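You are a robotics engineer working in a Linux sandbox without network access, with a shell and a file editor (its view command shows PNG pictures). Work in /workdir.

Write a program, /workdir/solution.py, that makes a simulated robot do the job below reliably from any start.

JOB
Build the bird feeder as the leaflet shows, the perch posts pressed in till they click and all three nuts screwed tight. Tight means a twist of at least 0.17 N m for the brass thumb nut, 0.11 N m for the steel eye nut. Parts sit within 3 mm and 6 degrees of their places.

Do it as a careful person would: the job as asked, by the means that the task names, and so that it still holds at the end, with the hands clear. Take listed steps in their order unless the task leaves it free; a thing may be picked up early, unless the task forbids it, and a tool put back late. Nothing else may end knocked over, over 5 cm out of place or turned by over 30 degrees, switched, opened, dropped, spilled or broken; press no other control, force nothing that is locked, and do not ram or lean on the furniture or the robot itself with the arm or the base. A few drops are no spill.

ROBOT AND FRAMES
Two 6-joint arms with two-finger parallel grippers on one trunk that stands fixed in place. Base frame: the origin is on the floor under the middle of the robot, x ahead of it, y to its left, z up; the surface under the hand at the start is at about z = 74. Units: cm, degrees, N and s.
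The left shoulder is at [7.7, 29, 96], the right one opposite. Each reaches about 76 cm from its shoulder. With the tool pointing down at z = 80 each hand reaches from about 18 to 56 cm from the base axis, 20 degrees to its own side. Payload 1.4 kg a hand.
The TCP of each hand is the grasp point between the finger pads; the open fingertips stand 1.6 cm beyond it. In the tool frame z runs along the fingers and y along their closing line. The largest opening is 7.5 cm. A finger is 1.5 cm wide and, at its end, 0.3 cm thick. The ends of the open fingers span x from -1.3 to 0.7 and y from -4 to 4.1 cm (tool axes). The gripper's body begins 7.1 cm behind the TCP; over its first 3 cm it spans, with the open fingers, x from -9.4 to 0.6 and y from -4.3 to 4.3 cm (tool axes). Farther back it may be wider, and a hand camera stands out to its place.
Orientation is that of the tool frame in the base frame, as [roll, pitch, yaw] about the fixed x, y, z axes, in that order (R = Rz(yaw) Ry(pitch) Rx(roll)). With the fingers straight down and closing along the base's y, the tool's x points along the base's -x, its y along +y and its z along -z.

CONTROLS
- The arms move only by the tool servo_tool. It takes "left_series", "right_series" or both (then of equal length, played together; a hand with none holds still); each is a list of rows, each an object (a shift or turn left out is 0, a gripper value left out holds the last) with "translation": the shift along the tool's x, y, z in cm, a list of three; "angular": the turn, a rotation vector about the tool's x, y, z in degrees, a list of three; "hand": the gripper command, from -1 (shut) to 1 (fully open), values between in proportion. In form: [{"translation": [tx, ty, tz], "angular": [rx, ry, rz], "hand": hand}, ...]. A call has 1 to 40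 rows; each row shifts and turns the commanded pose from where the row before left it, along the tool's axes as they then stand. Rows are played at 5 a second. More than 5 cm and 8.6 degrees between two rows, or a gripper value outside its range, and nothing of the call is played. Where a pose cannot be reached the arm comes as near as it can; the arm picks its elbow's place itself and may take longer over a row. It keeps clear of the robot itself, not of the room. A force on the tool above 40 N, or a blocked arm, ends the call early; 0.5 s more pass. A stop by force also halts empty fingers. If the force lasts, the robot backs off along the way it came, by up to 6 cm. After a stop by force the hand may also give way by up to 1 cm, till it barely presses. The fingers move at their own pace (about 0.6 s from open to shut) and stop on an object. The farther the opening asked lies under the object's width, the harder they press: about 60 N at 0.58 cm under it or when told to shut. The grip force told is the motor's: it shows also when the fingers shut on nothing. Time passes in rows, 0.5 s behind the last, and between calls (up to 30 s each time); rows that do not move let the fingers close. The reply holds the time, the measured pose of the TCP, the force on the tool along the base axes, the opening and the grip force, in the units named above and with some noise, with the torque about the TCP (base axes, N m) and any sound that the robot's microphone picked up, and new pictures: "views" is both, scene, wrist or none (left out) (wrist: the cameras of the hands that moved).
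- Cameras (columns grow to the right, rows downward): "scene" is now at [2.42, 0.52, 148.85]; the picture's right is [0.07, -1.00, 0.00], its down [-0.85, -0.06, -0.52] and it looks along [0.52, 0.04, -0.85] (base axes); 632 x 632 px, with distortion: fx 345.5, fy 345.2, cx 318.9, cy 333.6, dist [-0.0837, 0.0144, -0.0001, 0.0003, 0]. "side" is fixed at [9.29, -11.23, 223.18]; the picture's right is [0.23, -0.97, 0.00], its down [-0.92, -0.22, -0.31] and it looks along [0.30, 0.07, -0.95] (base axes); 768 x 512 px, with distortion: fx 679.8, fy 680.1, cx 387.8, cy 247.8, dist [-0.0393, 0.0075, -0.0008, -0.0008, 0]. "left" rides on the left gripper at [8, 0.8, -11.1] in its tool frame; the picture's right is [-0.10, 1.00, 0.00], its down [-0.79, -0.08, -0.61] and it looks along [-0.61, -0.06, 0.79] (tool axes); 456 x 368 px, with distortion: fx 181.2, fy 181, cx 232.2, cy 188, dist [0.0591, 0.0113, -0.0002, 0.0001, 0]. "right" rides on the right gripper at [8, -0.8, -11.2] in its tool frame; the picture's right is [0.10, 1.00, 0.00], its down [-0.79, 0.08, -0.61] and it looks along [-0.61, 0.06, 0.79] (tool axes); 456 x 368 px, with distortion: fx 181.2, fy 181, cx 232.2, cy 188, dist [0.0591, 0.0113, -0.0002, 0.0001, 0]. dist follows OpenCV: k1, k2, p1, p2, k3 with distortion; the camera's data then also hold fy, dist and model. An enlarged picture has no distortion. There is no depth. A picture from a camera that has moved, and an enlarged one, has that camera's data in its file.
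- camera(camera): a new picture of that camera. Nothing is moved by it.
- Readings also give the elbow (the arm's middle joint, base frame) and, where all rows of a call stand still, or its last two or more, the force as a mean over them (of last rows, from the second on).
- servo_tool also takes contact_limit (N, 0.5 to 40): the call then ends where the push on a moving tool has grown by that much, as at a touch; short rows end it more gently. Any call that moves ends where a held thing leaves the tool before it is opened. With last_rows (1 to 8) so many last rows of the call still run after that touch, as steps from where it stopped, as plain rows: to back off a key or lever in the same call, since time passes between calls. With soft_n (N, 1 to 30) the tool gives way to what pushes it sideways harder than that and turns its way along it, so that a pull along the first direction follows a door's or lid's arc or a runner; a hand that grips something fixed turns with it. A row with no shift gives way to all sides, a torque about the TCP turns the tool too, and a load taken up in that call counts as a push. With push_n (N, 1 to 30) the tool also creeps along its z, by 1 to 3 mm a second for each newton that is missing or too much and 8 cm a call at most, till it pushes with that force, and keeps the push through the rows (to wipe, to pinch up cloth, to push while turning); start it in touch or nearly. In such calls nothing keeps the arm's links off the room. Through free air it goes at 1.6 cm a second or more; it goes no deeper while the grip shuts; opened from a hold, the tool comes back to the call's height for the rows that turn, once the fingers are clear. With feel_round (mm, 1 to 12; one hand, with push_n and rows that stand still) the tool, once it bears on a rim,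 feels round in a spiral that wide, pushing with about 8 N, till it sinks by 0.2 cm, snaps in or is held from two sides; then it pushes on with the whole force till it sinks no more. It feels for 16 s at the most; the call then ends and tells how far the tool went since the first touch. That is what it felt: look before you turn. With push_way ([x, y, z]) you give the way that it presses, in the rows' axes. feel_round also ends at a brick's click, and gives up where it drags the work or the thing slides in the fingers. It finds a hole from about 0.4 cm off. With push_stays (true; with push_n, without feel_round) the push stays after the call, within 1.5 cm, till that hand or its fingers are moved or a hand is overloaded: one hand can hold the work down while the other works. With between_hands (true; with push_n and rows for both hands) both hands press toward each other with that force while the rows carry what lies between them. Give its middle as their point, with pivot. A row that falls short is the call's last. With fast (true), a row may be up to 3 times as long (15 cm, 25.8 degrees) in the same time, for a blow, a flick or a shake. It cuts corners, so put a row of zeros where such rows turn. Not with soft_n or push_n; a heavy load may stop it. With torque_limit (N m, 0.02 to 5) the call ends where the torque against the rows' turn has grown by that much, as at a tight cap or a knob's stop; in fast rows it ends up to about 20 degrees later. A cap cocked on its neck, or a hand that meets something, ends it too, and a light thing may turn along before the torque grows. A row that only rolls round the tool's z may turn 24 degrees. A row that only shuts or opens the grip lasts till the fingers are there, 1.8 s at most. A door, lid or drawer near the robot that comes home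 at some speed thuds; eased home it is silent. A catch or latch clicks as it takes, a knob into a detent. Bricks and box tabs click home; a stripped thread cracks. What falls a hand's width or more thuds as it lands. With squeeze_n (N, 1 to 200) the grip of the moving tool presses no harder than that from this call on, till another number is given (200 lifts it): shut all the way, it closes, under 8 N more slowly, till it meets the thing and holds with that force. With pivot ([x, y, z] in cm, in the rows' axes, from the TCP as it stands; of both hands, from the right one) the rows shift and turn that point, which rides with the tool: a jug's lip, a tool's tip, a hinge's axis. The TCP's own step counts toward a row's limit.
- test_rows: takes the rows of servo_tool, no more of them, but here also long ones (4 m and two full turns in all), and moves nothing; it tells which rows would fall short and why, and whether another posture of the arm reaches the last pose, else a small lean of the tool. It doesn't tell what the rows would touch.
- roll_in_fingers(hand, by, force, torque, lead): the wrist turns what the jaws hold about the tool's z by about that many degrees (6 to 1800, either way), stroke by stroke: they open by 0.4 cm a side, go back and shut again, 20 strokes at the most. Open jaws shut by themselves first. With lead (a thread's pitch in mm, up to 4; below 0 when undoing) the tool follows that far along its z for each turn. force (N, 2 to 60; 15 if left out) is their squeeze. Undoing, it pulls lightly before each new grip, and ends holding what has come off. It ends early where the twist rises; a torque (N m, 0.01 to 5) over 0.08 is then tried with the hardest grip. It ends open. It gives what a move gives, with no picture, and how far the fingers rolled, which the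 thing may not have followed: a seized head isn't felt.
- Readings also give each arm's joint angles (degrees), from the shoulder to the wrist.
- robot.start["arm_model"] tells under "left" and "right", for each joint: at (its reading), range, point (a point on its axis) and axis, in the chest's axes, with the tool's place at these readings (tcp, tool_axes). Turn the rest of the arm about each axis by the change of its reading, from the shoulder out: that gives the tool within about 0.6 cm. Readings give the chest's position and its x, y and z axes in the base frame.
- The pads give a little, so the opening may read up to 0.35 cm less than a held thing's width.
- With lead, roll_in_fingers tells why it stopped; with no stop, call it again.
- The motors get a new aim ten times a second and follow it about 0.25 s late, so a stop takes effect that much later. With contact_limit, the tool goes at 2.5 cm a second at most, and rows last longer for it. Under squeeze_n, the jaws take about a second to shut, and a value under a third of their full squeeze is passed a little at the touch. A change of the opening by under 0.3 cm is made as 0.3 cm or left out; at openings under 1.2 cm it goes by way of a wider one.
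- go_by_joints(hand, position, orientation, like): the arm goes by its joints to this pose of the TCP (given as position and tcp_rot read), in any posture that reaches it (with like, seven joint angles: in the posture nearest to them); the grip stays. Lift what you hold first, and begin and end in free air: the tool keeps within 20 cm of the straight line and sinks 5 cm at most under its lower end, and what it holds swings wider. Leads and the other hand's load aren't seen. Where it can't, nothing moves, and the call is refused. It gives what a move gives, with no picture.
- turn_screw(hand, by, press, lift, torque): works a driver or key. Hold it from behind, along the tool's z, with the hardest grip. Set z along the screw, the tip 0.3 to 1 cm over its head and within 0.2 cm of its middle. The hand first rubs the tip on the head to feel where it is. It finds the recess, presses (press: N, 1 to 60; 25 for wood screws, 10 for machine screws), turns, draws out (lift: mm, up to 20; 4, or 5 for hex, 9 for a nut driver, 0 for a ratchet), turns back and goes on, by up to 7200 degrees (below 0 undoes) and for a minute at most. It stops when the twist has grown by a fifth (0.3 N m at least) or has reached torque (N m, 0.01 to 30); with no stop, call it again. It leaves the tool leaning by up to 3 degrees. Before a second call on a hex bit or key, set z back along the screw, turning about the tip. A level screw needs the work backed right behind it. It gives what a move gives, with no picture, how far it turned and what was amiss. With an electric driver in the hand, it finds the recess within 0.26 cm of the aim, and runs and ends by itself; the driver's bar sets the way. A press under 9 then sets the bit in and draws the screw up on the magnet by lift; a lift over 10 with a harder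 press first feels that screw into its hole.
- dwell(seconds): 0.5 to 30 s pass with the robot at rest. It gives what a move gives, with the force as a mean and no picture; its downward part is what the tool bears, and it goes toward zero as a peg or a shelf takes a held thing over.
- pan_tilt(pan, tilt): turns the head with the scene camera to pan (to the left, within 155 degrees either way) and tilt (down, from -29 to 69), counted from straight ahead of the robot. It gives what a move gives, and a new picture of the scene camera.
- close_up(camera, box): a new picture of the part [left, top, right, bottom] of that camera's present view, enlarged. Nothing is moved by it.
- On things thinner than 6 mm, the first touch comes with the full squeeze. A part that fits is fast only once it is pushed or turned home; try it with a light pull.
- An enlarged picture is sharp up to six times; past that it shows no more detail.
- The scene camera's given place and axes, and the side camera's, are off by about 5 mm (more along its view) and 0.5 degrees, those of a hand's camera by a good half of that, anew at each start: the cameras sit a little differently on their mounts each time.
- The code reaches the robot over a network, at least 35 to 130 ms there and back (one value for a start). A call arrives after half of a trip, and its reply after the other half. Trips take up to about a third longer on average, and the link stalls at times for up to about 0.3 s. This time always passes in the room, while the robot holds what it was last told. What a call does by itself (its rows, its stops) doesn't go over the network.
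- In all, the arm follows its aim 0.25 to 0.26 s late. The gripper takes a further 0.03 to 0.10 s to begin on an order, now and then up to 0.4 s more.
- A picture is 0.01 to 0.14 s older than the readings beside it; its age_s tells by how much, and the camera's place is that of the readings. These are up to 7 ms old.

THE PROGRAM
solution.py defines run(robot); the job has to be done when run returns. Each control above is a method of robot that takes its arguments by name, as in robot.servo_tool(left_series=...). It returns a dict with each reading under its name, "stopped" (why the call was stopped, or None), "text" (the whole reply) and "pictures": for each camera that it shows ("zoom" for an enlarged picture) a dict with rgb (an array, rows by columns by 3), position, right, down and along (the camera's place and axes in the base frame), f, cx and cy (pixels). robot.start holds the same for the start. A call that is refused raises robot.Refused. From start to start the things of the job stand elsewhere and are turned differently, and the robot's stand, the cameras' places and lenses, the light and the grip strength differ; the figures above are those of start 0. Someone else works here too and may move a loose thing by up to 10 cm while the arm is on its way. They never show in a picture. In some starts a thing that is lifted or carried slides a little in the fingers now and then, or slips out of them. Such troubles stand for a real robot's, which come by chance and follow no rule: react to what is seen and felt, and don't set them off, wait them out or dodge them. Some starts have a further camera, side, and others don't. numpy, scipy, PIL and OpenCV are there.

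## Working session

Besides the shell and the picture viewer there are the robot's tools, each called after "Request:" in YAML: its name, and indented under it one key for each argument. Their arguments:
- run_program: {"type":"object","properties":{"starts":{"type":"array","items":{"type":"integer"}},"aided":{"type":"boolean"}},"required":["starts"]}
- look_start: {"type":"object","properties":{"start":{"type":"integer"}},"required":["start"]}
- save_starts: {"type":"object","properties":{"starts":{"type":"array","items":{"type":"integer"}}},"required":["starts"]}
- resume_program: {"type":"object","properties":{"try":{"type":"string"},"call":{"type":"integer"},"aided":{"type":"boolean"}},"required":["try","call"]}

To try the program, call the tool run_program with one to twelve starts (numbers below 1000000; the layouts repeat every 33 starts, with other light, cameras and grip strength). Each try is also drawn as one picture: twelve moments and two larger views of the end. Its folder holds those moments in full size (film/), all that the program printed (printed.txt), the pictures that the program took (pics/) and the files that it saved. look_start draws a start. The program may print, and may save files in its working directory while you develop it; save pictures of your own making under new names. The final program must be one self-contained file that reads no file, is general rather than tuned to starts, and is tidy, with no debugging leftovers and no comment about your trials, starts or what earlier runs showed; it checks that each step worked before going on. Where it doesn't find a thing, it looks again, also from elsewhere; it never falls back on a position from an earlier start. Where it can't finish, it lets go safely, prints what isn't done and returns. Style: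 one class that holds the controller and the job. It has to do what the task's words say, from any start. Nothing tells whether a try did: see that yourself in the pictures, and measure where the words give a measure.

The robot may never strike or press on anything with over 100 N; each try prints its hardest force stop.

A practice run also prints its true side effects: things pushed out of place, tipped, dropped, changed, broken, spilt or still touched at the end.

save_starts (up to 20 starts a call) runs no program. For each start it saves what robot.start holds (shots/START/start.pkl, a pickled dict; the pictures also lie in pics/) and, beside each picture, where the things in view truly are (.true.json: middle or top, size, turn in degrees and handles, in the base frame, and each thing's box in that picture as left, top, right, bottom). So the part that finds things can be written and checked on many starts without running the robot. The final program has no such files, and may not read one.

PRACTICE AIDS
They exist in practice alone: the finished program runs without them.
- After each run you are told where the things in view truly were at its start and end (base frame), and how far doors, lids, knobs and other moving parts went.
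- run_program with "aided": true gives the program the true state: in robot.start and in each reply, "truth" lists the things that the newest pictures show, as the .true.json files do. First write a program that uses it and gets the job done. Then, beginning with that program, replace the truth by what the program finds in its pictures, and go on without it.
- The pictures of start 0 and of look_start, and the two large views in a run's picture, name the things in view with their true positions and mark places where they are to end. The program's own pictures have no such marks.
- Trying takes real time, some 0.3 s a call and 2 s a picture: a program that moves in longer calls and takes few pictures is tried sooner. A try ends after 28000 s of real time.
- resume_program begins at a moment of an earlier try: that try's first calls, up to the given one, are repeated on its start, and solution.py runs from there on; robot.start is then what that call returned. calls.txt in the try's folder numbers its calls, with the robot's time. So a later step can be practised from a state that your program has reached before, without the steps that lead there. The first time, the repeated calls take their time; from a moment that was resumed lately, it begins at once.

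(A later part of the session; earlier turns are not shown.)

```bash
cd /workdir; cat src/55_fit_in.py
```

```text
    # ------------------------------------------------------------ fitting parts in

    def mates(self, name, place):
        """For each foot of a part at its place, the fitted part that it meets there."""
        others = [n for n in self.seat if kind(n) == MATES.get(kind(name))]
        return [min(others, key=lambda n: np.linalg.norm(self.seat[n][:2, 3] - foot[:2]))
                for foot in apply(place, PLACES[kind(name)].feet) if others]

    def followed(self, name, place):
        """A place on the floor, shifted and turned as the parts that it meets sit within their play."""
        mouths = apply(place, PLACES[kind(name)].feet + PLACES[kind(name)].rises[0] * UP)
        off = np.array([apply(self.value[n] @ inv(self.seat[n]), p) - p for n, p in zip(self.mates(name, place), mouths)])
        if not len(off):
            return place
        arm = mouths - mouths.mean(0)
        yaw = np.cross(arm, off)[:, 2].sum() / ((arm ** 2).sum() + 1)
        return shift(*np.clip(off.mean(0), -0.25, 0.25)) @ place @ turn(2, yaw / DEG)

    def over(self, name, place, height=0.0):
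        """The tool pose that holds a part some way above a place on the floor."""
        return self.pose('floor') @ shift(0, 0, height) @ self.followed(name, place) @ inv(self.value[name])

    def offsets(self, name, place):
        """How far the feet of a part are from where they belong: sideways, and each one's height."""
        feet = PLACES[kind(name)].feet
        off = apply(inv(self.pose('floor')) @ self.pose(name), feet) - apply(self.followed(name, place), feet)
        self.note('offsets', off.ravel())
        return np.linalg.norm(off[:, :2], axis=1).max(), off[:, 2]

    def sight(self, camera, name, place):
        """Takes close looks at a part over its place, and at what it meets there."""
        T, feet = self.pose(name), PLACES[kind(name)].feet
        others = ['floor'] + sorted(set(self.mates(name, place))) + ['bar'] * (kind(name) == 'thumb')
        seen = [self.inspect(camera, name, others, 2.5)]
        for foot in apply(T, feet) if camera in SIDE and np.ptp(feet[:, 0]) > 13 else []:
            ray = apply(inv(self.pose(self.eye(camera))), foot)
            if np.abs(ray[:2]).max() < 0.9 * ray[2]:
                picture = self.zoom(camera, [foot], 3.0)
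                seen.append([self.refit(picture, n) for n in others + [name]][-1])
        return any(seen) or seen[0]

    def watch(self, hand, name, place):
        """Follows the floor and a part at its place; a long part is also looked at from the head."""
        self.follow('floor')
        long = np.ptp(PLACES[kind(name)].feet[:, 0]) > 13
        seen = [self.sight(camera, name, place) for camera in ['scene'] * int(long) + [hand]]
        return any(seen) or seen[-1]

    def bring_over(self, hand, place, clear):
        """Carries a part to `clear` above the height at which it first meets its place."""
        name = self.held(hand)
        rise = PLACES[kind(name)].rises[0]
        self.park(OTHER[hand])
        self.follow('floor')
        self.hover(hand, self.over(name, place), rise + np.array([4, 2.5, 1.5]))
        self.follow('floor')
        self.look_around(hand)
        self.inspect(hand, name, sorted(set(self.mates(name, place))), 4)
        self.insist(self.glide(hand, self.over(name, place, rise + clear + 0.2), 1.5))
        self.sight('scene', name, place)
        self.sight(hand, name, place)

    def probe(self, hand, place, rise, stir, twist=0.0):
        """Lowers a part a little past the height `rise` above its place, stirring it as widely as given (cm,
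        degrees).  True if it felt no rim."""
        name, depth = self.held(hand), min(rise - 0.13, 0.8)

        def sunk():
            return rise - self.offsets(name, place)[1].mean()

        level, axis = shift(0, 0, sunk()) @ self.command[hand], self.value[name]
        shares = np.linspace(0, 1, 20 if stir or twist else 4)
        phases = self.rng.uniform(0, 7) + np.arange(len(shares)) * 60 * DEG
        way = [shift(stir * r * np.cos(a), stir * r * np.sin(a), z) @ level @ axis @ turn(2, twist * r * np.sin(a)) @ inv(axis)
               for r, a, z in zip(0.25 + 0.75 * shares, phases, -0.5 * shares)]
        self.insist(self.play({hand: [shift(0, 0, 0.1) @ level] + way + [shift(0, 0, -0.6) @ level]}))
        for _ in range(3):
            if self.reply[hand + '_force'][2] > 3.5 or sunk() > depth - 0.08:
                break
            self.insist(self.slide(hand, (sunk() - depth - 0.05) * UP, 0.15))
        self.note('probed', round(sunk(), 2), self.reply[hand + '_force'], self.reply[hand + '_ft_torque'])
        return sunk() - 0.025 * max(self.reply[hand + '_force'][2], 0) > depth - 0.18

    def lead_in(self, hand, place, rise, clear, on_rod):
        """Lowers a part into the mouth of a hole or groove, or onto a rod, `rise` above its place.  While
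        it bears on the rim, it is lifted and tried again, each time a little farther aside; a part that
        already rides on a rod is turned about it instead."""
        name = self.held(hand)
        reach = max(np.abs(PLACES[kind(name)].feet).max(), 4)
        inward = -0.06 * np.sign(place[1, 3]) * (kind(name) == 'pane')    # the groove's inner lip slopes into it
        for attempt in range(12):
            x, y, yaw = self.rng.normal(0, 0.022 * attempt * (attempt > 1), 3)
            if on_rod:
                T = self.pose(name)
                yaw = heading((inv(T) @ self.pose('floor') @ place)[:2, 0]) + 10 * yaw
                self.insist(self.glide(hand, shift(0, 0, rise + clear - self.offsets(name, place)[1].mean()) @ T @ turn(2, yaw) @ inv(self.value[name])))
                felt_in = self.probe(hand, place, rise, 0, 3 * (attempt > 0))
            else:
                aim = shift(x, y + inward, 0) @ place @ turn(2, 0.5 * yaw / reach / DEG)
                self.home_in(hand, lambda: self.over(name, aim, rise + clear), 0.13, 3)
                felt_in = self.probe(hand, place, rise, 0.3 * (attempt % 3 < 2))
            if felt_in:
                self.watch(hand, name, place)
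                aside, heights = self.offsets(name, place)
                if heights.max() < rise - 0.25 and np.ptp(heights) < 0.7 and aside < 0.7:
                    return
            self.insist(self.slide(hand, (rise + clear + 0.1 - self.offsets(name, place)[1].min()) * UP, 0.45))
            self.watch(hand, name, place)
        raise Trouble(f'{name} does not go in')

    def lower(self, hand, place, height):
        """Takes a part that has been led in down to some height above its place; where it sticks, it is
        eased off and set square."""
        name, sticks = self.held(hand), 0
        for most in [1.5] + [4] * 12:
            left = self.offsets(name, place)[1].mean() - height
            if left < 0.25:
                return
            stopped = self.slide(hand, -min(left, most) * self.pose('floor')[:3, 2], 0.5, contact_limit=7)
            self.note('lowered', stopped, self.reply[hand + '_force'])
            if self.offsets(name, place)[1].mean() - height < 0.25 + 0.2 * bool(stopped) and left < 1.5:
                return
            if stopped:
                self.insist(self.slide(hand, 0.4 * UP, 0.4))
                self.watch(hand, name, place)
                self.insist(self.nudge(hand, self.over(name, place, self.offsets(name, place)[1].mean()), 0.3))
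            else:
                self.follow('floor')
                self.inspect('scene' if kind(name) == 'pane' else hand, name, ['floor'], 2.5)
            aside, heights = self.offsets(name, place)
            sticks += bool(stopped)
            if sticks > 4 or np.ptp(heights) > 1 or aside > 0.7:
                break
        raise Trouble(f'{name} jams')

    def fit_in(self, hand, target):
        """Puts the part that a hand holds into the feeder, at a pose in the room, and checks its seat."""
        name, clicks = self.held(hand), self.clicks
        place, rises = inv(self.pose('floor')) @ target, PLACES[kind(name)].rises
        seat = self.nearest_alike(name, min(self.free_places(name), key=lambda T: apart(T, place)[0]), place)
        if kind(name) in NUTS:
            return self.start_nut(hand, seat)
        clear = 0.65 if kind(name) == 'pane' else 0.3
        self.bring_over(hand, place, clear)
        for rise, below in zip(rises, rises[1:] + [-0.3]):
            self.lead_in(hand, place, rise, clear, rise < rises[0])
            self.lower(hand, place, below + 0.4)
        self.let_go(hand, 'floor')
        self.lift(hand)
        self.check_seat(hand, name, seat)
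        self.seated(name, seat, spread((0.06, 0.06, 0.04), 0.3))
        if kind(name) == 'post' and self.clicks > clicks:
            self.fast.add(name)

    def check_seat(self, hand, name, seat):
        """Makes sure that a part that was let go has sunk into its place."""
        seen = [self.watch(hand, name, seat)]
        for again in (True, False):
            aside, heights = self.offsets(name, seat)
            there = aside < 0.45 and heights.max() < 0.45 and tilt(inv(seat) @ self.value[name]) < 9
            self.note('left at', seen, there)
            if there and (True in seen or not (again or False in seen)):
                return
            if again:
                self.park(hand)
                self.loosen(name, spread((0.1, 0.1, 0.2), 1.5))
                seen.append(self.sight('scene', name, seat))
        if True not in seen:
            self.forget(name)
        raise Trouble(f'{name} does not sit in its place')

    # ------------------------------------------------------------ posts and nuts

    def press_post(self, name):
        """Takes a post from above and presses it down till it clicks."""
        G = (shift(0, 0, 3.1) @ turn(2, np.arange(0, 360, 15))[:, None] @ turn(1, 180 + np.arange(-30, 31, 5))).reshape(-1, 4, 4)
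        move = self.best_hold(name, (G, np.full(len(G), 1.59), 3 * (1 + G[:, 2, 2])), self.obstacles([name]))
        if not move:
            raise Trouble(f'{name} is out of reach')
        hand, clicks = move['hand'], self.clicks
        self.close_on(move)
        start = self.command[hand]
        for _ in range(16):
            stopped = self.slide(hand, -0.35 * UP, 0.18)
            self.note('press', self.reading[hand][:3, 3], self.reply[hand + '_force'], self.clicks - clicks)
            if self.clicks > clicks or stopped or self.reply[hand + '_force'][2] > 34:
                break
        self.play({hand: straight(self.command[hand], start, 0.7)})
        self.grip(hand, 3.0)
        self.lift(hand)
        if self.clicks > clicks:
            self.fast.add(name)
        elif self.setbacks < 2:
            raise Trouble(f'{name} does not click')

    def stroke(self, hand, name, place, G):
        """The widest stroke that a hand can make about a nut's place at the grasp G: gives the place turned
        to the middle of the stroke, and half its span."""
        tools = self.pose('floor') @ shift(0, 0, 0.3) @ place @ turn(2, np.arange(0, 360, 5)) @ G
        fingers, body = self.clearances(hand, tools, WRENCH[kind(name)][0], self.obstacles([name]))
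        runs = run_lengths((joint_room(self.angles_for(hand, tools)) > 4) & (fingers > 0.03) & (body > 0.5))
        runs *= joint_room(self.angles_for(hand, shift(0, 0, 3.3) @ tools)) > 2    # it comes and leaves at the start
        half = 2.5 * (runs.max() - 1)
        return place @ turn(2, 5 * runs.argmax() - half), half

    def swing(self, hand, name, place, G, angle, heights, pace, **options):
        """Takes the tool round a nut's place to an angle, and from one height to another, in rows of `pace`
        degrees.  Gives whether a twist stopped it, and how far it turned clockwise."""
        axis = self.pose('floor') @ self.followed(name, place)

        def now():
            return heading((inv(axis) @ self.pose(hand) @ inv(G))[:2, 0])

        start = now()
        count = 2 + int(abs(angle - start) / pace)
        way = [self.commanded(hand, axis @ shift(0, 0, z) @ turn(2, a) @ G)
               for a, z in zip(np.linspace(start, angle, count)[1:], np.linspace(*heights, count)[1:])]
        stopped = self.play({hand: way}, fast=pace > 5, **options)
        self.note('swung', stopped, round(start), round(now()), self.reply[hand + '_force'], self.reply[hand + '_ft_torque'], self.width[hand])
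        if stopped and 'torque' not in stopped:
            raise Trouble(stopped)
        return bool(stopped), start - now()

    def start_nut(self, hand, seat):
        """Sets the nut that a hand holds on its thread and gives it a first stroke."""
        name = self.held(hand)
        rise = PLACES[kind(name)].rises[0]
        place, half = self.stroke(hand, name, seat, inv(self.value[name]))
        if half < 45:
            raise Trouble(f'there is no room to turn {name}')
        self.bring_over(hand, place @ turn(2, half), 0.2)
        for attempt in range(7):
            aim = shift(*self.rng.normal(0, 0.025 * attempt, 2)) @ place @ turn(2, half)
            self.home_in(hand, lambda: self.over(name, aim, rise + 0.2), 0.07)
            self.sight(hand, name, place)
            self.home_in(hand, lambda: self.over(name, aim, rise + 0.15), 0.08, 2)
            self.insist(self.slide(hand, (rise - 0.5 - self.offsets(name, place)[1][0]) * UP, 0.15))
            self.watch(hand, name, place)
            if self.offsets(name, place)[0] < 0.25:
                self.swing(hand, name, place, inv(self.value[name]), -half, (rise - 0.4, rise - 0.45), 8, torque_limit=0.15)
                self.watch(hand, name, place)
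                aside, (height,) = self.offsets(name, place)
                if aside < 0.25 and height < rise - 0.1:
                    break
                self.swing(hand, name, place, inv(self.value[name]), half, (height, rise + 0.2), 8)
            self.insist(self.slide(hand, (rise + 0.3 - self.offsets(name, place)[1][0]) * UP, 0.3))
        else:
            raise Trouble(f'{name} does not find its thread')
        G = inv(self.value[name])
        seat = shift(*seat[:3, 3]) @ turn(2, heading((inv(self.pose('floor')) @ self.pose(name))[:2, 0]))
        self.seat[name] = seat
        self.enter(name, shift(0, 0, height) @ self.followed(name, seat), spread((0.04, 0.04, 0.1), (0.4, 0.4, 4)), 'floor')
        self.grip(hand, WRENCH[kind(name)][0])
        self.swing(hand, name, place, G, half, (height, height + 0.5), 22)
        self.lift(hand)

    def tighten(self, name):
        """Turns a nut down its thread with quick strokes till it bears, and then slowly till it is tight."""
        opening, pinch, twist = WRENCH[kind(name)]
        leans = {lean: shift(0, 0, pinch) @ turn(1, 180 + lean) @ shift(0.1, 0, -1) for lean in (0, 10, -10, 20, -20)}
        hand, lean, place, half = max(((h, lean, *self.stroke(h, name, self.seat[name], G)) for h in SIDE for lean, G in leans.items()),
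                                      key=lambda option: option[3] - 0.8 * abs(option[1]))
        self.note('stroke', hand, lean, half)
        if half < 55:
            raise Trouble(f'there is no room to turn {name}')
        G, bears = leans[lean], name in self.fast

        def height():
            return self.offsets(name, place)[1][0]

        def start():
            """The fingers take the eye square: by the faces of its ring, or by its rim."""
            return half - (half - heading((inv(place) @ self.value[name])[:2, 0])) % 90 * (name == 'eye')

        def tool():
            return self.pose('floor') @ self.followed(name, place) @ shift(0, 0, height()) @ turn(2, half) @ G

        self.park(OTHER[hand])
        self.hover(hand, tool(), (5, 4, 3), opening)
        self.look_around(hand)
        self.watch(hand, name, place)
        self.insist(self.glide(hand, tool(), 1.0))
        self.swing(hand, name, place, G, start(), (height(), height()), 22)
        for _ in range(int(2400 / half)):
            if self.watch(hand, name, place) is False and not self.inspect('scene', name):
                raise Trouble(f'{name} is not on its thread')
            z, stops = height() - 0.12 * (height() > 0.55), 0
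            self.grip(hand, 0, 50 if bears else 15)
            if bears:
                turned, end = 0, max(start() - 60, -half)
                while bears and stops < 3:
                    bears, more = self.swing(hand, name, place, G, end, (z, z), 3, torque_limit=twist)
                    turned, stops = turned + more, stops + bears * (1 + (more < 2.5))
            else:
                bears, turned = self.swing(hand, name, place, G, -half, (z, z - PITCH * half / 180), 22, torque_limit=0.15)
            self.value[name] = self.value[name] @ shift(0, 0, -PITCH * turned / 360) @ turn(2, -turned)
            self.loosen(name, spread((0.02, 0.02, 0.05), (0.3, 0.3, 4)))
            self.grip(hand, opening)
            self.swing(hand, name, place, G, half if stops >= 3 else start(), (height(), height()), 22)
            if stops >= 3:
                self.fast.add(name)
                return self.lift(hand)
        raise Trouble(f'{name} does not get tight')
```

```bash
cd /workdir; cat src/60_room.py; cat dev/rig.py; cat tools/mk.py tools/build.py tools/seg.sh tools/pics.py tools/ed.py
```

```text
    # ------------------------------------------------------------ making room

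    def loose_parts(self, sort=None):
        return [n for n in self.things if kind(n) in PLACES and n not in self.seat and sort in (None, kind(n))]

    def lanes(self, name, ways):
        """For some ways to drag the floor or the rack: what lies in each lane, and what it costs to clear it."""
        outline = self.footprint(name, self.pose(name))[:, 0]
        blockers, costs = [[] for _ in ways], np.zeros(len(ways))
        for other in [n for n in self.things if self.parent[n] is None and n != name]:
            footprint = self.footprint(other, self.pose(other))[:, 0]
            needed = min(1.2, gaps_between(outline, footprint)[0] - 0.15)
            for k in np.flatnonzero(gaps_between(outline, footprint, ways[:, :2]) < needed):
                blockers[k].append(other)
                costs[k] += dict(holder=3.5, roof=4, end=4, floor=np.inf, rack=np.inf, leaflet=np.inf).get(kind(other), 2)
        for k, way in enumerate(ways):
            if min(cv2.pointPolygonTest(self.table, (float(x), float(y)), True) for x, y in outline + way[:2]) < -3.5:
                costs[k] = np.inf
        return blockers, costs

    def handle(self, name, way):
        """The best hold to drag the floor or the rack by: on itself, or on a part that stands in it."""
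        best, middle = None, self.pose(name)[:3, 3]
        for part in [n for n in self.group(name) if kind(n) in (name, 'pan', 'end', 'pane')]:
            bottom = middle[2] + (HOLLOW[name] if part == name else self.shape(name)['size'][2])
            G, widths, costs = grasps(part, [ground_under(self.pose(part), bottom)])
            lever = np.abs(np.cross((self.pose(part) @ G)[:, :3, 3] - middle, unit(way))[:, 2])
            move = self.best_hold(part, (G, widths, costs + 0.2 * lever), self.obstacles([name] * (part == name)), True, way)
            if move and (not best or move['cost'] < best['cost']):
                best = move
        return best

    def drag(self, name, way, blockers=()):
        """Slides the floor or the rack over the table, once the things in its lane are out of the way."""
        goal, outline = self.pose(name)[:3, 3] + way, self.footprint(name, self.pose(name))
        lane = cv2.convexHull(np.vstack([outline, outline + np.float32(way[:2])]))
        for other in blockers:
            self.set_aside(other, [lane])
        move = self.handle(name, way)
        self.note('drag', name, way, move and (move['name'], move['hand'], move['cost']))
        if not move:
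            raise Trouble(f'there is no hold on the {name}')
        hand = move['hand']
        self.close_on(move)
        for _ in range(12):
            left, before = (goal - self.pose(name)[:3, 3]) * [1, 1, 0], self.pose(hand)[:3, 3]
            if np.linalg.norm(left) < 0.8:
                break
            stopped = self.slide(hand, left * min(1, 4 / np.linalg.norm(left)), 0.8)
            self.value[name] = shift(*(self.pose(hand)[:3, 3] - before) * [1, 1, 0]) @ self.value[name]
            self.loosen(name, 0.3 * self.slack(name))
            self.follow(name)
            self.note('dragged', self.pose(name)[:3, 3], heading(self.pose(name)[:2, 0]), self.reply[hand + '_force'])
            self.insist(stopped)
            if np.linalg.norm((goal - self.pose(name)[:3, 3])[:2]) > np.linalg.norm(left) - 0.3:
                break
        self.glide(hand, self.pose(hand))
        self.grip(hand, max(move['opening'], 1.25))
        self.lift(hand)
        self.follow(name)

    def set_aside(self, name, lanes=()):
        """Moves a loose thing to a free spot on the table, off some lanes."""
        hand = self.parent[name] if self.parent[name] in SIDE else None
        if name == 'holder':
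            self.home.setdefault(name, self.pose(name))
        for rest in rests(name)[1::-1] if kind(name) in ('post', 'eye') else rests(name)[:1]:
            goal = self.table_goal(name, rest, False, lanes)
            target = hand and self.destination(hand, goal)
            if target is not None:
                return self.put_down(hand, target)
            move = not hand and self.move_to(name, goal)
            if move:
                return self.carry_out(move)
        raise Trouble(f'there is no place to put {name}')

    def ease(self, stand, ways, trouble, rate):
        """Drags the floor or the rack along the way that lessens trouble() most, if one is worth its
        length (at some rate) and the clearing of its lane.  True if it did."""
        self.follow(stand)
        T, (blockers, costs) = self.value[stand], self.lanes(stand, ways)
        costs += 1.5 + rate * np.linalg.norm(ways, axis=1)
        least, best = trouble(), None
        for k in np.argsort(costs):
            if costs[k] < least - 5 * rate:
                self.value[stand] = shift(*ways[k]) @ T
                cost = costs[k] + trouble()
                self.value[stand] = T
                if cost < least - 2 * rate and self.handle(stand, ways[k]):
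                    least, best = cost, k
        if best is not None:
            self.home.update({stand: T} if stand == 'rack' and stand not in self.home else {})
            self.drag(stand, ways[best], blockers[best])
        return best is not None

    def centre_floor(self):
        """Slides the floor to where both hands reach all of it."""
        def awkward():
            x, y = self.pose('floor')[:2, 3]
            return 0.9 * max(x - 41, 0) + 0.25 * max(abs(y) - 4, 0)

        self.ease('floor', box(range(0, -30, -1), range(-13, 14, 2), (0,)), awkward, 0.03)

    def bring_floor_in_reach(self, name):
        """Slides the floor if the hands can hardly put a part into it where it stands."""
        if self.placing_cost(name) > 5.5:
            self.ease('floor', box((0, 3, -3, -6, -9, -13, -17, -21), (0, 4, -4, 8, -8), (0,))[1:], lambda: 2 * min(self.placing_cost(name), 20), 0.2)

    def make_way(self, name):
        """Shifts what keeps the hands from a part: a loose thing beside it, or else the rack."""
        def trouble():
            move = self.move_to(name, self.fitting_goal(name), 9) if kind(name) == 'pane' else self.can_take(name)
            return move['cost'] if move else np.inf

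        outline = self.footprint(name, self.pose(name))
        for other in [n for n in self.loose_parts() + ['holder'] if n in self.things and n != name and self.parent[n] is None]:
            if gaps_between(outline[:, 0], self.footprint(other, self.pose(other))[:, 0])[0] < 10 and kind(name) != 'pane' \
                    and not self.can_take(name) and self.can_take(name, [other]) and self.can_take(other):
                return self.set_aside(other, [cv2.convexHull(np.vstack([outline + np.float32(p) for p in circle(6, corners=8)]))])
        ways = box((0, -1.5, -3, -5, -7.5, -10, -13, -16, -19), (0, 3, -3, 6, -6, 10, -10), (0,))[1:]
        near_rack = 'rack' in self.things and gaps_between(outline[:, 0], self.footprint('rack', self.pose('rack'))[:, 0])[0] < 14
        if not (near_rack and self.ease('rack', ways, trouble, 0.25)):
            raise Trouble(f'{name} is out of reach')

    def fetch_from_behind(self):
        """Brings forward the parts that the feeder would bar the hands from, once it stands tall."""
        tall = [solid for sort in ('end', 'roof') for T in PLACES[sort].poses for solid in self.solids_at(sort, self.pose('floor') @ T)]
        gone = self.loose_parts('end') + self.loose_parts('pane')
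        for name in [n for n in self.loose_parts() if n not in gone]:
            later = self.can_take(name, gone, tall)
            if not later or later['cost'] > 3:
                now = self.can_take(name)
                if now and (not later or later['cost'] > now['cost'] + 2):
                    self.set_aside(name)

    def put_back(self):
        """Returns the rack and the holder to where they stood."""
        for name in sorted(self.home, reverse=True):
            way = (self.home[name] - self.pose(name))[:3, 3] * [1, 1, 0]
            if np.linalg.norm(way) < 3.7 and apart(self.home[name], self.nearest_alike(name, self.pose(name), self.home[name]))[1] < 15:
                continue
            if name == 'rack':
                ways = np.array([way - short * unit(way) for short in (0, 1.5, 3)])
                k = next((k for k in range(3) if self.handle(name, ways[k])), 0)
                self.drag(name, ways[k], self.lanes(name, ways)[0][k] and ['holder'])
            else:
                spots = [shift(x, y) @ self.home[name] @ T for x in (0, -1, -2) for y in (0, 1.5, -1.5) for T in alike(name)]
                room = self.room_map([name], blind=False)
                move = self.move_to(name, self.resting_goal(spots, [apart(T, self.home[name])[0] - 3 * min(self.room_at(room, name, T), 1) for T in spots]))
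                if not move:
                    raise Trouble('the holder cannot be put back')
                self.carry_out(move)
"""dev wrapper: logging, pictures, snapshots for resume"""
from core import *
import core,sys,pickle,time,os,traceback,glob
from show import overlay
np.set_printoptions(suppress=True,linewidth=200,precision=2)
class Proxy:
    def __init__(s,robot,n=0): s.r=robot; s.n=n; s.start=robot.start; s.Refused=robot.Refused; s.t=robot.start['t']; s.log=open('moves.txt','w',buffering=1); s.w={}; s.w0=time.time()
    def __getattr__(s,k):
        def f(**a):
            w=time.time(); out=getattr(s.r,k)(**a); w=time.time()-w; s.w[k]=s.w.get(k,0)+w; s.n+=1; s.t=out.get('t',s.t)
            if k not in('close_up','test_rows'):
                hs=[h for h in SIDE if h+'_series' in a or a.get('hand')==h]
                s.log.write('%d %.1f (%.1f) %s %s rows%s %s\n'%(s.n,s.t,w,k,{x:v for x,v in a.items() if 'series' not in x},[len(a.get(h+'_series',[])) for h in hs],' '.join('%s p%s F%s M%s w%s f%s'%(h[0],out[h+'_position'],out[h+'_force'],out[h+'_ft_torque'],out[h+'_width'],out[h+'_finger_force']) for h in hs))+''.join('    '+l+'\n' for l in said(out)))
            return out
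        return f
def said(r): return [l for l in r['text'].split('\n') if l and not l.startswith(('left_','right_','chest','head','t:')) and 'joints allow' not in l and 'stops so far' not in l]
class Dev(FeederBuilder):
    k=0; keep=True; most=12; tries=4
    def note(s,*w):
        if w[0]=='fit':
            _,n,p,f=w; s.k+=1
            print('   [%d] %s %s s%.2f n%d part%.2f moved%.2f odd%.0f'%(s.k,p['camera'],n,f['score'],f['count'],f['part'],f['moved'],f.get('odd',0)))
            if s.keep:
                im=p.get('im'); p['im']=overlay(p,s.shape(n),f['pose'],s.screens(p,n),1.5,(255,0,255) if f['score']>0.38 else (255,0,0),im); p.setdefault('k',s.k)
                cv2.imwrite('f%04d.jpg'%p['k'],p['im'][...,::-1])
                if n in s.things and (s.parent[n] in SIDE or s.keep=='all'): pickle.dump(dict(pic={k:p[k] for k in('rgb','f','cx','cy','camera')},view=s.pose(s.eye(p['camera'])),poses={m:s.pose(m) for m in s.things+list(SIDE)},width=dict(s.width),name=n),open('f%04d.pkl'%p['k'],'wb'))
        elif w[0]=='around':
            _,p,sh,f,ap=w; s.k+=1; print('   [%d] %s ALL s%.2f n%d part0.00 moved%.2f odd%.0f'%(s.k,p['camera'],f['score'],f['count'],ap[0],f.get('odd',0)))
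            if s.keep: p['im']=overlay(p,sh,f['pose'],NOTHING,1.5,(0,255,255)); p.setdefault('k',s.k); cv2.imwrite('f%04d.jpg'%p['k'],p['im'][...,::-1])
        elif w[0]=='snap': s.snap(w[1:])
        elif w[0]=='move': print('#%d %.0fs'%(s.robot.n,s.robot.t),say(w[1]))
        elif w[0]=='setback': print('#%d %.0fs SETBACK'%(s.robot.n,s.robot.t),w[1],[(f.name,f.lineno) for f in traceback.extract_tb(w[1].__traceback__)[1:]] if isinstance(w[1],Trouble) else traceback.format_exc()); s.bad=getattr(s,'bad',0)+1; s.snap('setback'); assert s.bad<s.most and s.setbacks<s.tries,'enough'
        elif w[0]=='offsets':
            if str(w[1])!=getattr(s,'lastoff',''): print('      off',w[1])
            s.lastoff=str(w[1])
        elif w[0]=='hunted':
            M=w[1]; im=M['rgb'].copy(); view=inv(s.pose(s.eye(M['camera'])))
            for n in s.things: overlay(M,s.shape(n),view@s.pose(n),s.screens(M,n),1,im=im)
            cv2.imwrite('hunt%d.jpg'%s.robot.n,im[...,::-1]); print('hunted; missing',[n for n in THINGS if n not in s.things])
        elif w[0]=='survey':
            M=w[1]; im=M['rgb'].copy(); view=inv(s.pose('scene'))
            for n in s.things: overlay(M,s.shape(n),view@s.pose(n),s.screens(M,n),1,im=im)
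            cv2.imwrite('survey%d.jpg'%s.robot.n,cv2.resize(im[im.shape[0]//4:im.shape[0]*4//5],None,fx=.6,fy=.6,interpolation=cv2.INTER_AREA)[...,::-1]); print('missing',[n for n in THINGS if n not in s.things])
        else: print('#%d %.0fs'%(s.robot.n,s.robot.t),*[said({'text':x}) if isinstance(x,str) and '\n' in x else x for x in w])
    def snap(s,tag=''):
        d={k:v for k,v in s.__dict__.items() if k!='robot'}
        d['lens']={c:{k:v for k,v in p.items() if k in('rgb','f','cx','cy','dist')} for c,p in s.lens.items()}; d['reply']={k:v for k,v in s.reply.items() if k!='pictures'}
        pickle.dump(d,open('snap%04d.pkl'%s.robot.n,'wb')); print('SNAP',s.robot.n,tag,'t=%.0f wall %.0f cpu %.0f'%(s.robot.t,time.time()-s.robot.w0,time.process_time()),{k:int(v) for k,v in s.robot.w.items()})
def boot(robot,snap=None):
    sys.stdout=open('out.txt','w',buffering=1)
    if snap is None: return Dev(Proxy(robot))
    b=Dev.__new__(Dev); b.__dict__.update(pickle.load(open(snap,'rb'))); b.robot=Proxy(robot,int(snap[-8:-4])); b.__dict__.setdefault('adrift',set()); b.__dict__.setdefault('mirages',[]); return b
def say(m): return None if m is None else 'MOVE %s %s %s cost %.1f w%.1f tilt %.0f slant %.0f to %s grasp at %s'%(m['name'],m['hand'],'fit' if m['goal']['fits'] else 'table',m['cost'],m['width'],180-tilt(m['target']@m['grasp']),apart(m['grasp'],m['reach'])[1],m['target'][:3,3],m['grasp'][:3,3])
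#!/usr/bin/env python3
"""mk.py RUN CALL 'body' -> writes a dev solution.py"""
import sys,subprocess,textwrap
snap='' if sys.argv[1]=='-' else ",'/workdir/runs/%s/snap%04d.pkl'"%(sys.argv[1],int(sys.argv[2]))
open('/workdir/solution.py','w').write('''import sys; sys.path.insert(0,'/workdir/dev')
from rig import *
def run(robot):
    b=boot(robot%s)
    def do(*names):
        for n in names:
            while n not in b.seat:
                m=b.plan(n); print(say(m)); b.carry_out(m); b.snap(n)
    try:
%s
    except Exception: print(traceback.format_exc())
'''%(snap,textwrap.indent(sys.argv[3],' '*8)))
subprocess.run(['python3','/workdir/tools/build.py'],cwd='/workdir')
import glob,sys
src=''.join(open(f).read() for f in sorted(glob.glob('/workdir/src/*.py')))
open(sys.argv[1] if len(sys.argv)>1 else '/workdir/dev/core.py','w').write(src)
#!/bin/bash
# seg.sh RUN FROMCALL TOCALL [f] : compact log; f = with fits
awk -v a=$2 -v b=$3 -v f=$4 '{ if ($1 ~ /^#[0-9]+$/) n=substr($1,2)+0; else if ($1=="SNAP") n=$2+0; if (n<a || n>b) next;
 if ($1 ~ /^\[/) { if (f!="") { nm=$3; k=4; if ($4 !~ /^s[0-9]/) {nm=nm $4; k=5}; printf "%s%s:%s/%s/%s/%s ", $1, substr($2,1,1), nm, substr($k,2), substr($(k+3),6), substr($NF,4) } }
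 else if ($1=="off") printf " %s", substr($0,7); else printf "\n%s ", $0 }' runs/$1/out.txt | sed 's/  */ /g' | cut -c1-${W:-200}
echo
#!/usr/bin/env python3
"""pics.py [RUN] k1 k2 ... | a-b  -> tmp/a.jpg of the fit overlays"""
import sys,glob,os,cv2; sys.path.insert(0,'/workdir/dev')
from show import sheet
a=sys.argv[1:]; d=sorted(glob.glob('/workdir/runs/*_start*'))[-1]
if '_' in a[0]: d='/workdir/runs/'+a.pop(0)
fs=sorted(glob.glob(d+'/f0*.jpg')+glob.glob(d+'/f1*.jpg')+glob.glob(d+'/f2*.jpg')); out=[]
for x in a:
    lo,hi=(map(int,x.split('-')) if '-' in x else (int(x),int(x)))
    out+=[f for f in fs if lo<=int(f[-8:-4])<=hi] or [f for f in fs if int(f[-8:-4])<=lo][-1:]
n=len(out); cols=1 if n==1 else 2 if n<=4 else 3 if n<=9 else 4 if n<=16 else 5
w={1:800,2:600,3:450,4:360,5:300}[cols]
if os.path.exists('/workdir/tmp/a.jpg'): os.remove('/workdir/tmp/a.jpg')
sheet([cv2.imread(f)[...,::-1] for f in out],'/workdir/tmp/a.jpg',cols,(w,int(w*.8)),[f[-8:-4] for f in out])
import re
def sub(f,a,b,n=1):
    p='/workdir/src/'+f+'.py'; s=open(p).read(); assert s.count(a)>=1,(f,a[:60]); assert n!=1 or s.count(a)==1,('many',f,a[:60]); open(p,'w').write(s.replace(a,b))
def func(f,name,new):
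    """replace a def (method or function) by new text ('' deletes)"""
    p='/workdir/src/'+f+'.py'; s=open(p).read(); m=re.search(r'^( *)def %s\('%name,s,re.M); assert m,(f,name)
    e=re.compile(r'\n+(?= {0,%d}[^ \n])|\n*\Z'%len(m.group(1))).search(s,m.end())
    open(p,'w').write(s[:m.start()]+new.strip('\n')+s[e.start():] if new else s[:m.start()]+s[e.end():])
```

```bash
cd /workdir; W=260 tools/seg.sh 029_start8 1095 1400 f | head -60; echo ------; W=260 tools/seg.sh 029_start11 1245 1500 f | head -50
```

```text
#1096 1196s swung stopped in row 3 (right hand): the torque grew by the amount asked; the commanded pose is now the measured one 85 83 [-1.2, 0.0, -0.1] [-0.03, -0.18, -0.04] 2.36 
#1097 1198s swung stopped in row 3 (right hand): the torque grew by the amount asked; the commanded pose is now the measured one 83 81 [-3.0, -1.4, -0.1] [0.1, -0.31, -0.07] 2.35 
#1099 1199s swung None 81 86 [1.6, 0.5, 0.1] [-0.01, 0.0, -0.03] 3.35 
SNAP 1100 ('fasten', ('thumb 2',)) t=1201 wall 2259 cpu 129 {'servo_tool': 1575, 'pan_tilt': 2, 'close_up': 548, 'go_by_joints': 2} 
#1100 1201s MOVE eye left table cost 11.0 w3.2 tilt 50 slant 45 to [29. 21. 74.] grasp at [0. 1.12 3.3 ] [980]l:ALL/0.70/0.07/1 [981]l:floor/0.94/0.04/0 [982]l:eye/0.58/0.06/6 [983]l:eye/0.57/0.14/7 [984]l:eye/0.67/0.08/2 
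#1110 1222s before closing [ 0.07 -0.11 -0.01 0. -0. -0. ] [-1.0, 1.2, 0.6] 
#1111 1225s closed 3.03 3.22 [985]l:eye/0.31/1.89/14 [986]s:eye/0.00/0.00/0 
#1114 1227s SETBACK eye sits badly in the fingers [('install', 2574), ('carry_out', 2069), ('pick', 2004)] 
SNAP 1114 setback t=1227 wall 2288 cpu 133 {'servo_tool': 1595, 'pan_tilt': 2, 'close_up': 553, 'go_by_joints': 4} off [-24.3 4.36 -11.3 ][987]s:floor/0.83/0.05/2 [988]s:roof/0.79/0.10/2 [989]s:end1/0.83/0.01/0 [990]s:rack/0.68/0.05/2 [991]s:end2/0.68/0.03/1 [
missing [] 
#1125 1236s SETBACK eye sits badly in the fingers [('install', 2562)] 
SNAP 1125 setback t=1236 wall 2309 cpu 135 {'servo_tool': 1605, 'pan_tilt': 2, 'close_up': 561, 'go_by_joints': 4} off [46.7 52.38 -5.19][1009]s:floor/0.83/0.01/0 [1010]s:roof/0.79/0.04/0 [1011]s:end1/0.81/0.01/0 [1012]s:rack/0.69/0.01/0 [1013]s:end2/0.67/0.03
missing [] [1031]l:ALL/0.77/0.08/0 [1032]l:floor/0.79/0.07/0 [1033]l:eye/0.28/0.68/5 
#1140 1249s put [ 0.13 -0.05 0.12 -0. 0. 0. ] [0.3, 1.2, -2.2] [1034]l:eye/0.15/1.26/5 [1035]s:eye/0.31/2.83/23 
#1145 1253s SETBACK eye is not where it was [('recover', 2603), ('set_aside', 2449), ('put_down', 2066), ('make_sure', 1958)] 
SNAP 1145 setback t=1253 wall 2340 cpu 138 {'servo_tool': 1620, 'pan_tilt': 2, 'close_up': 574, 'go_by_joints': 4} [1036]s:floor/0.82/0.00/0 [1037]s:roof/0.79/0.03/0 [1038]s:end1/0.82/0.01/0 [1039]s:rack/0.69/0.00/0 [1040]s:end2/0.68/0.03/1 [1041]s:pane1/0.00/
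#1157 1258s confirm eye [0.68 0.56 0.53] needs 0.42 colour 0.96 part 1.02 
missing [] 
#1157 1258s MOVE eye right table cost 11.5 w2.0 tilt 4 slant 0 to [26.28 -1.98 75.19] grasp at [0. 0.75 0.3 ] [1058]r:ALL/0.60/0.22/2 [1059]r:floor/0.93/0.02/0 [1060]r:eye/0.44/0.05/6 [1061]s:eye/0.00/0.00/0 [1062]r:eye/0.57/0.08/5 [1063]r:eye/0.63/0.07/3 
#1167 1277s before closing [ 0.03 -0.14 0.01 -0.01 0. 0.01] [-0.4, -0.1, 0.4] 
#1168 1278s closed 1.94 2.0 [1064]r:eye/0.64/0.09/2 
#1170 1280s in hand [ 0.22 -0.02 0.03 0.14 -0.16 0.61] [1065]r:ALL/0.71/0.19/2 [1066]r:floor/0.79/0.11/1 [1067]r:eye/0.56/0.01/1 
#1175 1287s put [ 0.01 -0.02 0.03 -0. -0. -0. ] [0.9, -0.1, 7.4] [1068]r:eye/0.59/0.11/11 
#1179 1290s MOVE eye left table cost 11.2 w3.2 tilt 50 slant 30 to [35. 25. 74.] grasp at [0. 1.12 3.3 ] [1069]l:ALL/0.68/0.15/3 [1070]l:floor/0.76/0.06/1 [1071]l:eye/0.44/0.17/11 [1072]s:eye/0.67/0.15/3 [1073]l:eye/0.48/0.17/8 [1074]s:eye/0.65/0.01/1 [1075]l:
#1192 1312s before closing [0.02 0.05 0.06 0.01 0. 0. ] [-1.6, 0.4, 1.6] 
#1193 1314s closed 3.01 3.22 [1076]l:eye/0.32/0.81/7 [1077]s:eye/0.55/2.26/14 
#1196 1316s SETBACK eye sits badly in the fingers [('install', 2574), ('carry_out', 2069), ('pick', 2004)] 
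SNAP 1196 setback t=1316 wall 2434 cpu 147 {'servo_tool': 1681, 'pan_tilt': 2, 'close_up': 599, 'go_by_joints': 4} off [ -6.98 15.89 -11.21][1078]s:floor/0.83/0.00/0 [1079]s:roof/0.79/0.03/0 [1080]s:end1/0.81/0.01/0 [1081]s:rack/0.69/0.00/0 [1082]s:end2/0.58/0
missing [] [1100]l:ALL/0.77/0.05/0 [1101]l:floor/0.81/0.04/0 [1102]l:eye/0.30/0.61/8 
#1213 1336s put [-0.02 -0.01 0.05 -0. -0. 0. ] [-0.2, 1.5, 2.4] [1103]l:eye/0.18/1.55/10 [1104]s:eye/0.32/2.04/12 
#1218 1339s SETBACK eye is not where it was [('recover', 2603), ('set_aside', 2449), ('put_down', 2066), ('make_sure', 1958)] 
SNAP 1218 setback t=1339 wall 2512 cpu 151 {'servo_tool': 1733, 'pan_tilt': 2, 'close_up': 622, 'go_by_joints': 4} 
Traceback (most recent call last): 
 File "/workdir/dev/core.py", line 2611, in persist 
 self.recover(arguments[0] if again else None) 
 ~~~~~~~~~~~~^^^^^^^^^^^^^^^^^^^^^^^^^^^^^^^^^ 
 File "/workdir/dev/core.py", line 2603, in recover 
 self.set_aside(name) 
 ~~~~~~~~~~~~~~^^^^^^ 
 File "/workdir/dev/core.py", line 2449, in set_aside 
 return self.put_down(hand, target) 
 ~~~~~~~~~~~~~^^^^^^^^^^^^^^ 
 File "/workdir/dev/core.py", line 2066, in put_down 
 self.make_sure(hand, name, self.pose(name)) 
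 ~~~~~~~~~~~~~~^^^^^^^^^^^^^^^^^^^^^^^^^^^^^ 
 File "/workdir/dev/core.py", line 1958, in make_sure 
 raise Trouble(f'{name} is not where it was') 
core.Trouble: eye is not where it was 
 
During handling of the above exception, another exception occurred: 
 
Traceback (most recent call last): 
 File "solution.py", line 10, in run 
 b.build() 
 ~~~~~~~^^ 
 File "/workdir/dev/core.py", line 2662, in build 
 self.assemble() 
 ~~~~~~~~~~~~~^^ 
 File "/workdir/dev/core.py", line 2637, in assemble 
------

#1246 1389s swung stopped in row 3 (right hand): the torque grew by the amount asked; the commanded pose is now the measured one 102 100 [-1.0, -0.3, 0.2] [0.16, -0.29, -0.06] 2.35 
#1247 1390s swung stopped in row 3 (right hand): the torque grew by the amount asked; the commanded pose is now the measured one 100 99 [-2.0, 0.4, -0.4] [0.14, -0.26, -0.04] 2.35 
#1249 1392s swung None 99 103 [0.0, 0.0, 0.2] [0.04, -0.02, -0.01] 3.34 
SNAP 1250 ('fasten', ('thumb 1',)) t=1393 wall 2655 cpu 149 {'servo_tool': 1835, 'pan_tilt': 2, 'close_up': 667, 'go_by_joints': 2} 
#1250 1393s MOVE eye right table cost 10.3 w2.0 tilt 9 slant 0 to [26. 2.11 75.19] grasp at [0. 0.79 0.42] [1183]r:ALL/0.65/0.07/0 [1184]r:eye/0.45/0.37/7 [1185]s:eye/0.64/0.00/0 [1186]r:eye/0.41/0.24/4 [1187]s:eye/0.67/0.02/0 [1188]r:eye/0.57/0.26/4 
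#1260 1403s before closing [ 0.05 -0. -0.07 0. 0. -0.01] [-0.2, 0.4, 4.4] 
#1261 1404s closed 1.91 2.0 [1189]r:eye/0.52/0.04/1 
#1263 1406s in hand [-0.09 -0.01 0.1 0.28 0.28 0.25] [1190]r:ALL/0.75/0.20/1 [1191]r:floor/0.71/0.06/0 [1192]r:eye/0.50/0.01/0 
#1268 1414s put [-0.06 -0.17 -0. -0. 0. 0. ] [0.1, -1.0, 6.1] [1193]r:eye/0.52/0.28/4 
#1272 1418s MOVE eye right table cost 7.4 w3.2 tilt 50 slant 0 to [ 26. -17. 74.] grasp at [0. 1.12 3.3 ] [1194]r:ALL/0.63/0.15/1 [1195]r:floor/0.78/0.05/1 [1196]r:eye/0.42/0.11/9 [1197]s:eye/0.52/0.15/4 [1198]r:eye/0.47/0.04/7 [1199]s:eye/0.57/0.01/1 [1200]r:
#1282 1426s before closing [ 0.07 -0.01 0.07 0. 0. 0. ] [-0.5, 0.6, 0.9] 
#1283 1428s closed 3.15 3.22 [1201]r:eye/0.56/0.10/14 
#1285 1429s in hand [-0.18 0.04 0.04 2.16 1.49 -1.08] [1202]r:ALL/0.74/0.16/1 [1203]r:floor/0.77/0.08/0 [1204]r:eye/0.41/0.04/9 
#1289 1438s SETBACK stopped in row 2 (right hand): the force on the tool passed its limit at 40 N (the readings are from after the stop); the commanded pose is now the measured one [('install', 2574), ('carry_out', 2073), ('put_down', 2058), ('insist', 1904)] 
SNAP 1289 setback t=1438 wall 2716 cpu 157 {'servo_tool': 1872, 'pan_tilt': 2, 'close_up': 682, 'go_by_joints': 3} off [-18.06 13.69 -15.13][1205]s:floor/0.84/0.01/0 [1206]s:roof/0.73/0.06/1 [1207]s:end1/0.77/0.00/0 [1208]s:rack/0.67/0.01/0 [1209]s:end2/0.78/0
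missing [] 
#1301 1445s SETBACK eye sits badly in the fingers [('install', 2562)] 
SNAP 1301 setback t=1445 wall 2733 cpu 159 {'servo_tool': 1878, 'pan_tilt': 2, 'close_up': 691, 'go_by_joints': 4} off [-56.33 44.76 -4.29][1227]s:floor/0.83/0.02/0 [1228]s:roof/0.74/0.04/0 [1229]s:end1/0.74/0.01/0 [1230]s:rack/0.68/0.02/0 [1231]s:end2/0.75/0.
missing [] [1249]r:ALL/0.73/0.17/1 [1250]r:floor/0.79/0.12/1 [1251]r:eye/0.37/0.01/7 
#1314 1456s SETBACK stopped in row 2 (right hand): the force on the tool passed its limit at 40 N (the readings are from after the stop); the commanded pose is now the measured one [('recover', 2603), ('set_aside', 2449), ('put_down', 2058), ('insist', 1904)] 
SNAP 1314 setback t=1456 wall 2755 cpu 162 {'servo_tool': 1885, 'pan_tilt': 2, 'close_up': 702, 'go_by_joints': 4} off [-18. 13.86 -15.27][1252]s:floor/0.83/0.03/0 [1253]s:roof/0.74/0.03/0 [1254]s:end1/0.74/0.02/0 [1255]s:rack/0.69/0.01/0 [1256]s:end2/0.81/0.0
missing [] 
#1326 1462s SETBACK eye sits badly in the fingers [('install', 2562)] 
SNAP 1326 setback t=1462 wall 2777 cpu 165 {'servo_tool': 1893, 'pan_tilt': 2, 'close_up': 713, 'go_by_joints': 5} off [-56.29 44.8 -4.17][1274]s:floor/0.84/0.02/0 [1275]s:roof/0.73/0.03/0 [1276]s:end1/0.73/0.02/0 [1277]s:rack/0.68/0.01/0 [1278]s:end2/0.74/0.0
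missing [] [1296]r:ALL/0.73/0.09/1 [1297]r:floor/0.76/0.07/0 [1298]r:eye/0.39/0.02/5 
#1339 1474s SETBACK stopped in row 2 (right hand): the force on the tool passed its limit at 40 N (the readings are from after the stop); the commanded pose is now the measured one [('recover', 2603), ('set_aside', 2449), ('put_down', 2058), ('insist', 1904)] 
SNAP 1339 setback t=1474 wall 2805 cpu 168 {'servo_tool': 1904, 'pan_tilt': 2, 'close_up': 727, 'go_by_joints': 5} 
Traceback (most recent call last): 
 File "/workdir/dev/core.py", line 2611, in persist 
 self.recover(arguments[0] if again else None) 
 ~~~~~~~~~~~~^^^^^^^^^^^^^^^^^^^^^^^^^^^^^^^^^ 
 File "/workdir/dev/core.py", line 2603, in recover 
 self.set_aside(name) 
 ~~~~~~~~~~~~~~^^^^^^ 
 File "/workdir/dev/core.py", line 2449, in set_aside 
 return self.put_down(hand, target) 
 ~~~~~~~~~~~~~^^^^^^^^^^^^^^ 
 File "/workdir/dev/core.py", line 2058, in put_down 
 self.insist(self.glide(hand, tool(0.5))) 
 ~~~~~~~~~~~^^^^^^^^^^^^^^^^^^^^^^^^^^^^^ 
 File "/workdir/dev/core.py", line 1904, in insist 
 raise Trouble(trouble) 
core.Trouble: stopped in row 2 (right hand): the force on the tool passed its limit at 40 N (the readings are from after the stop); the commanded pose is now the measured one 
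 
During handling of the above exception, another exception occurred: 
 
Traceback (most recent call last): 
 File "solution.py", line 10, in run 
 b.build() 
```

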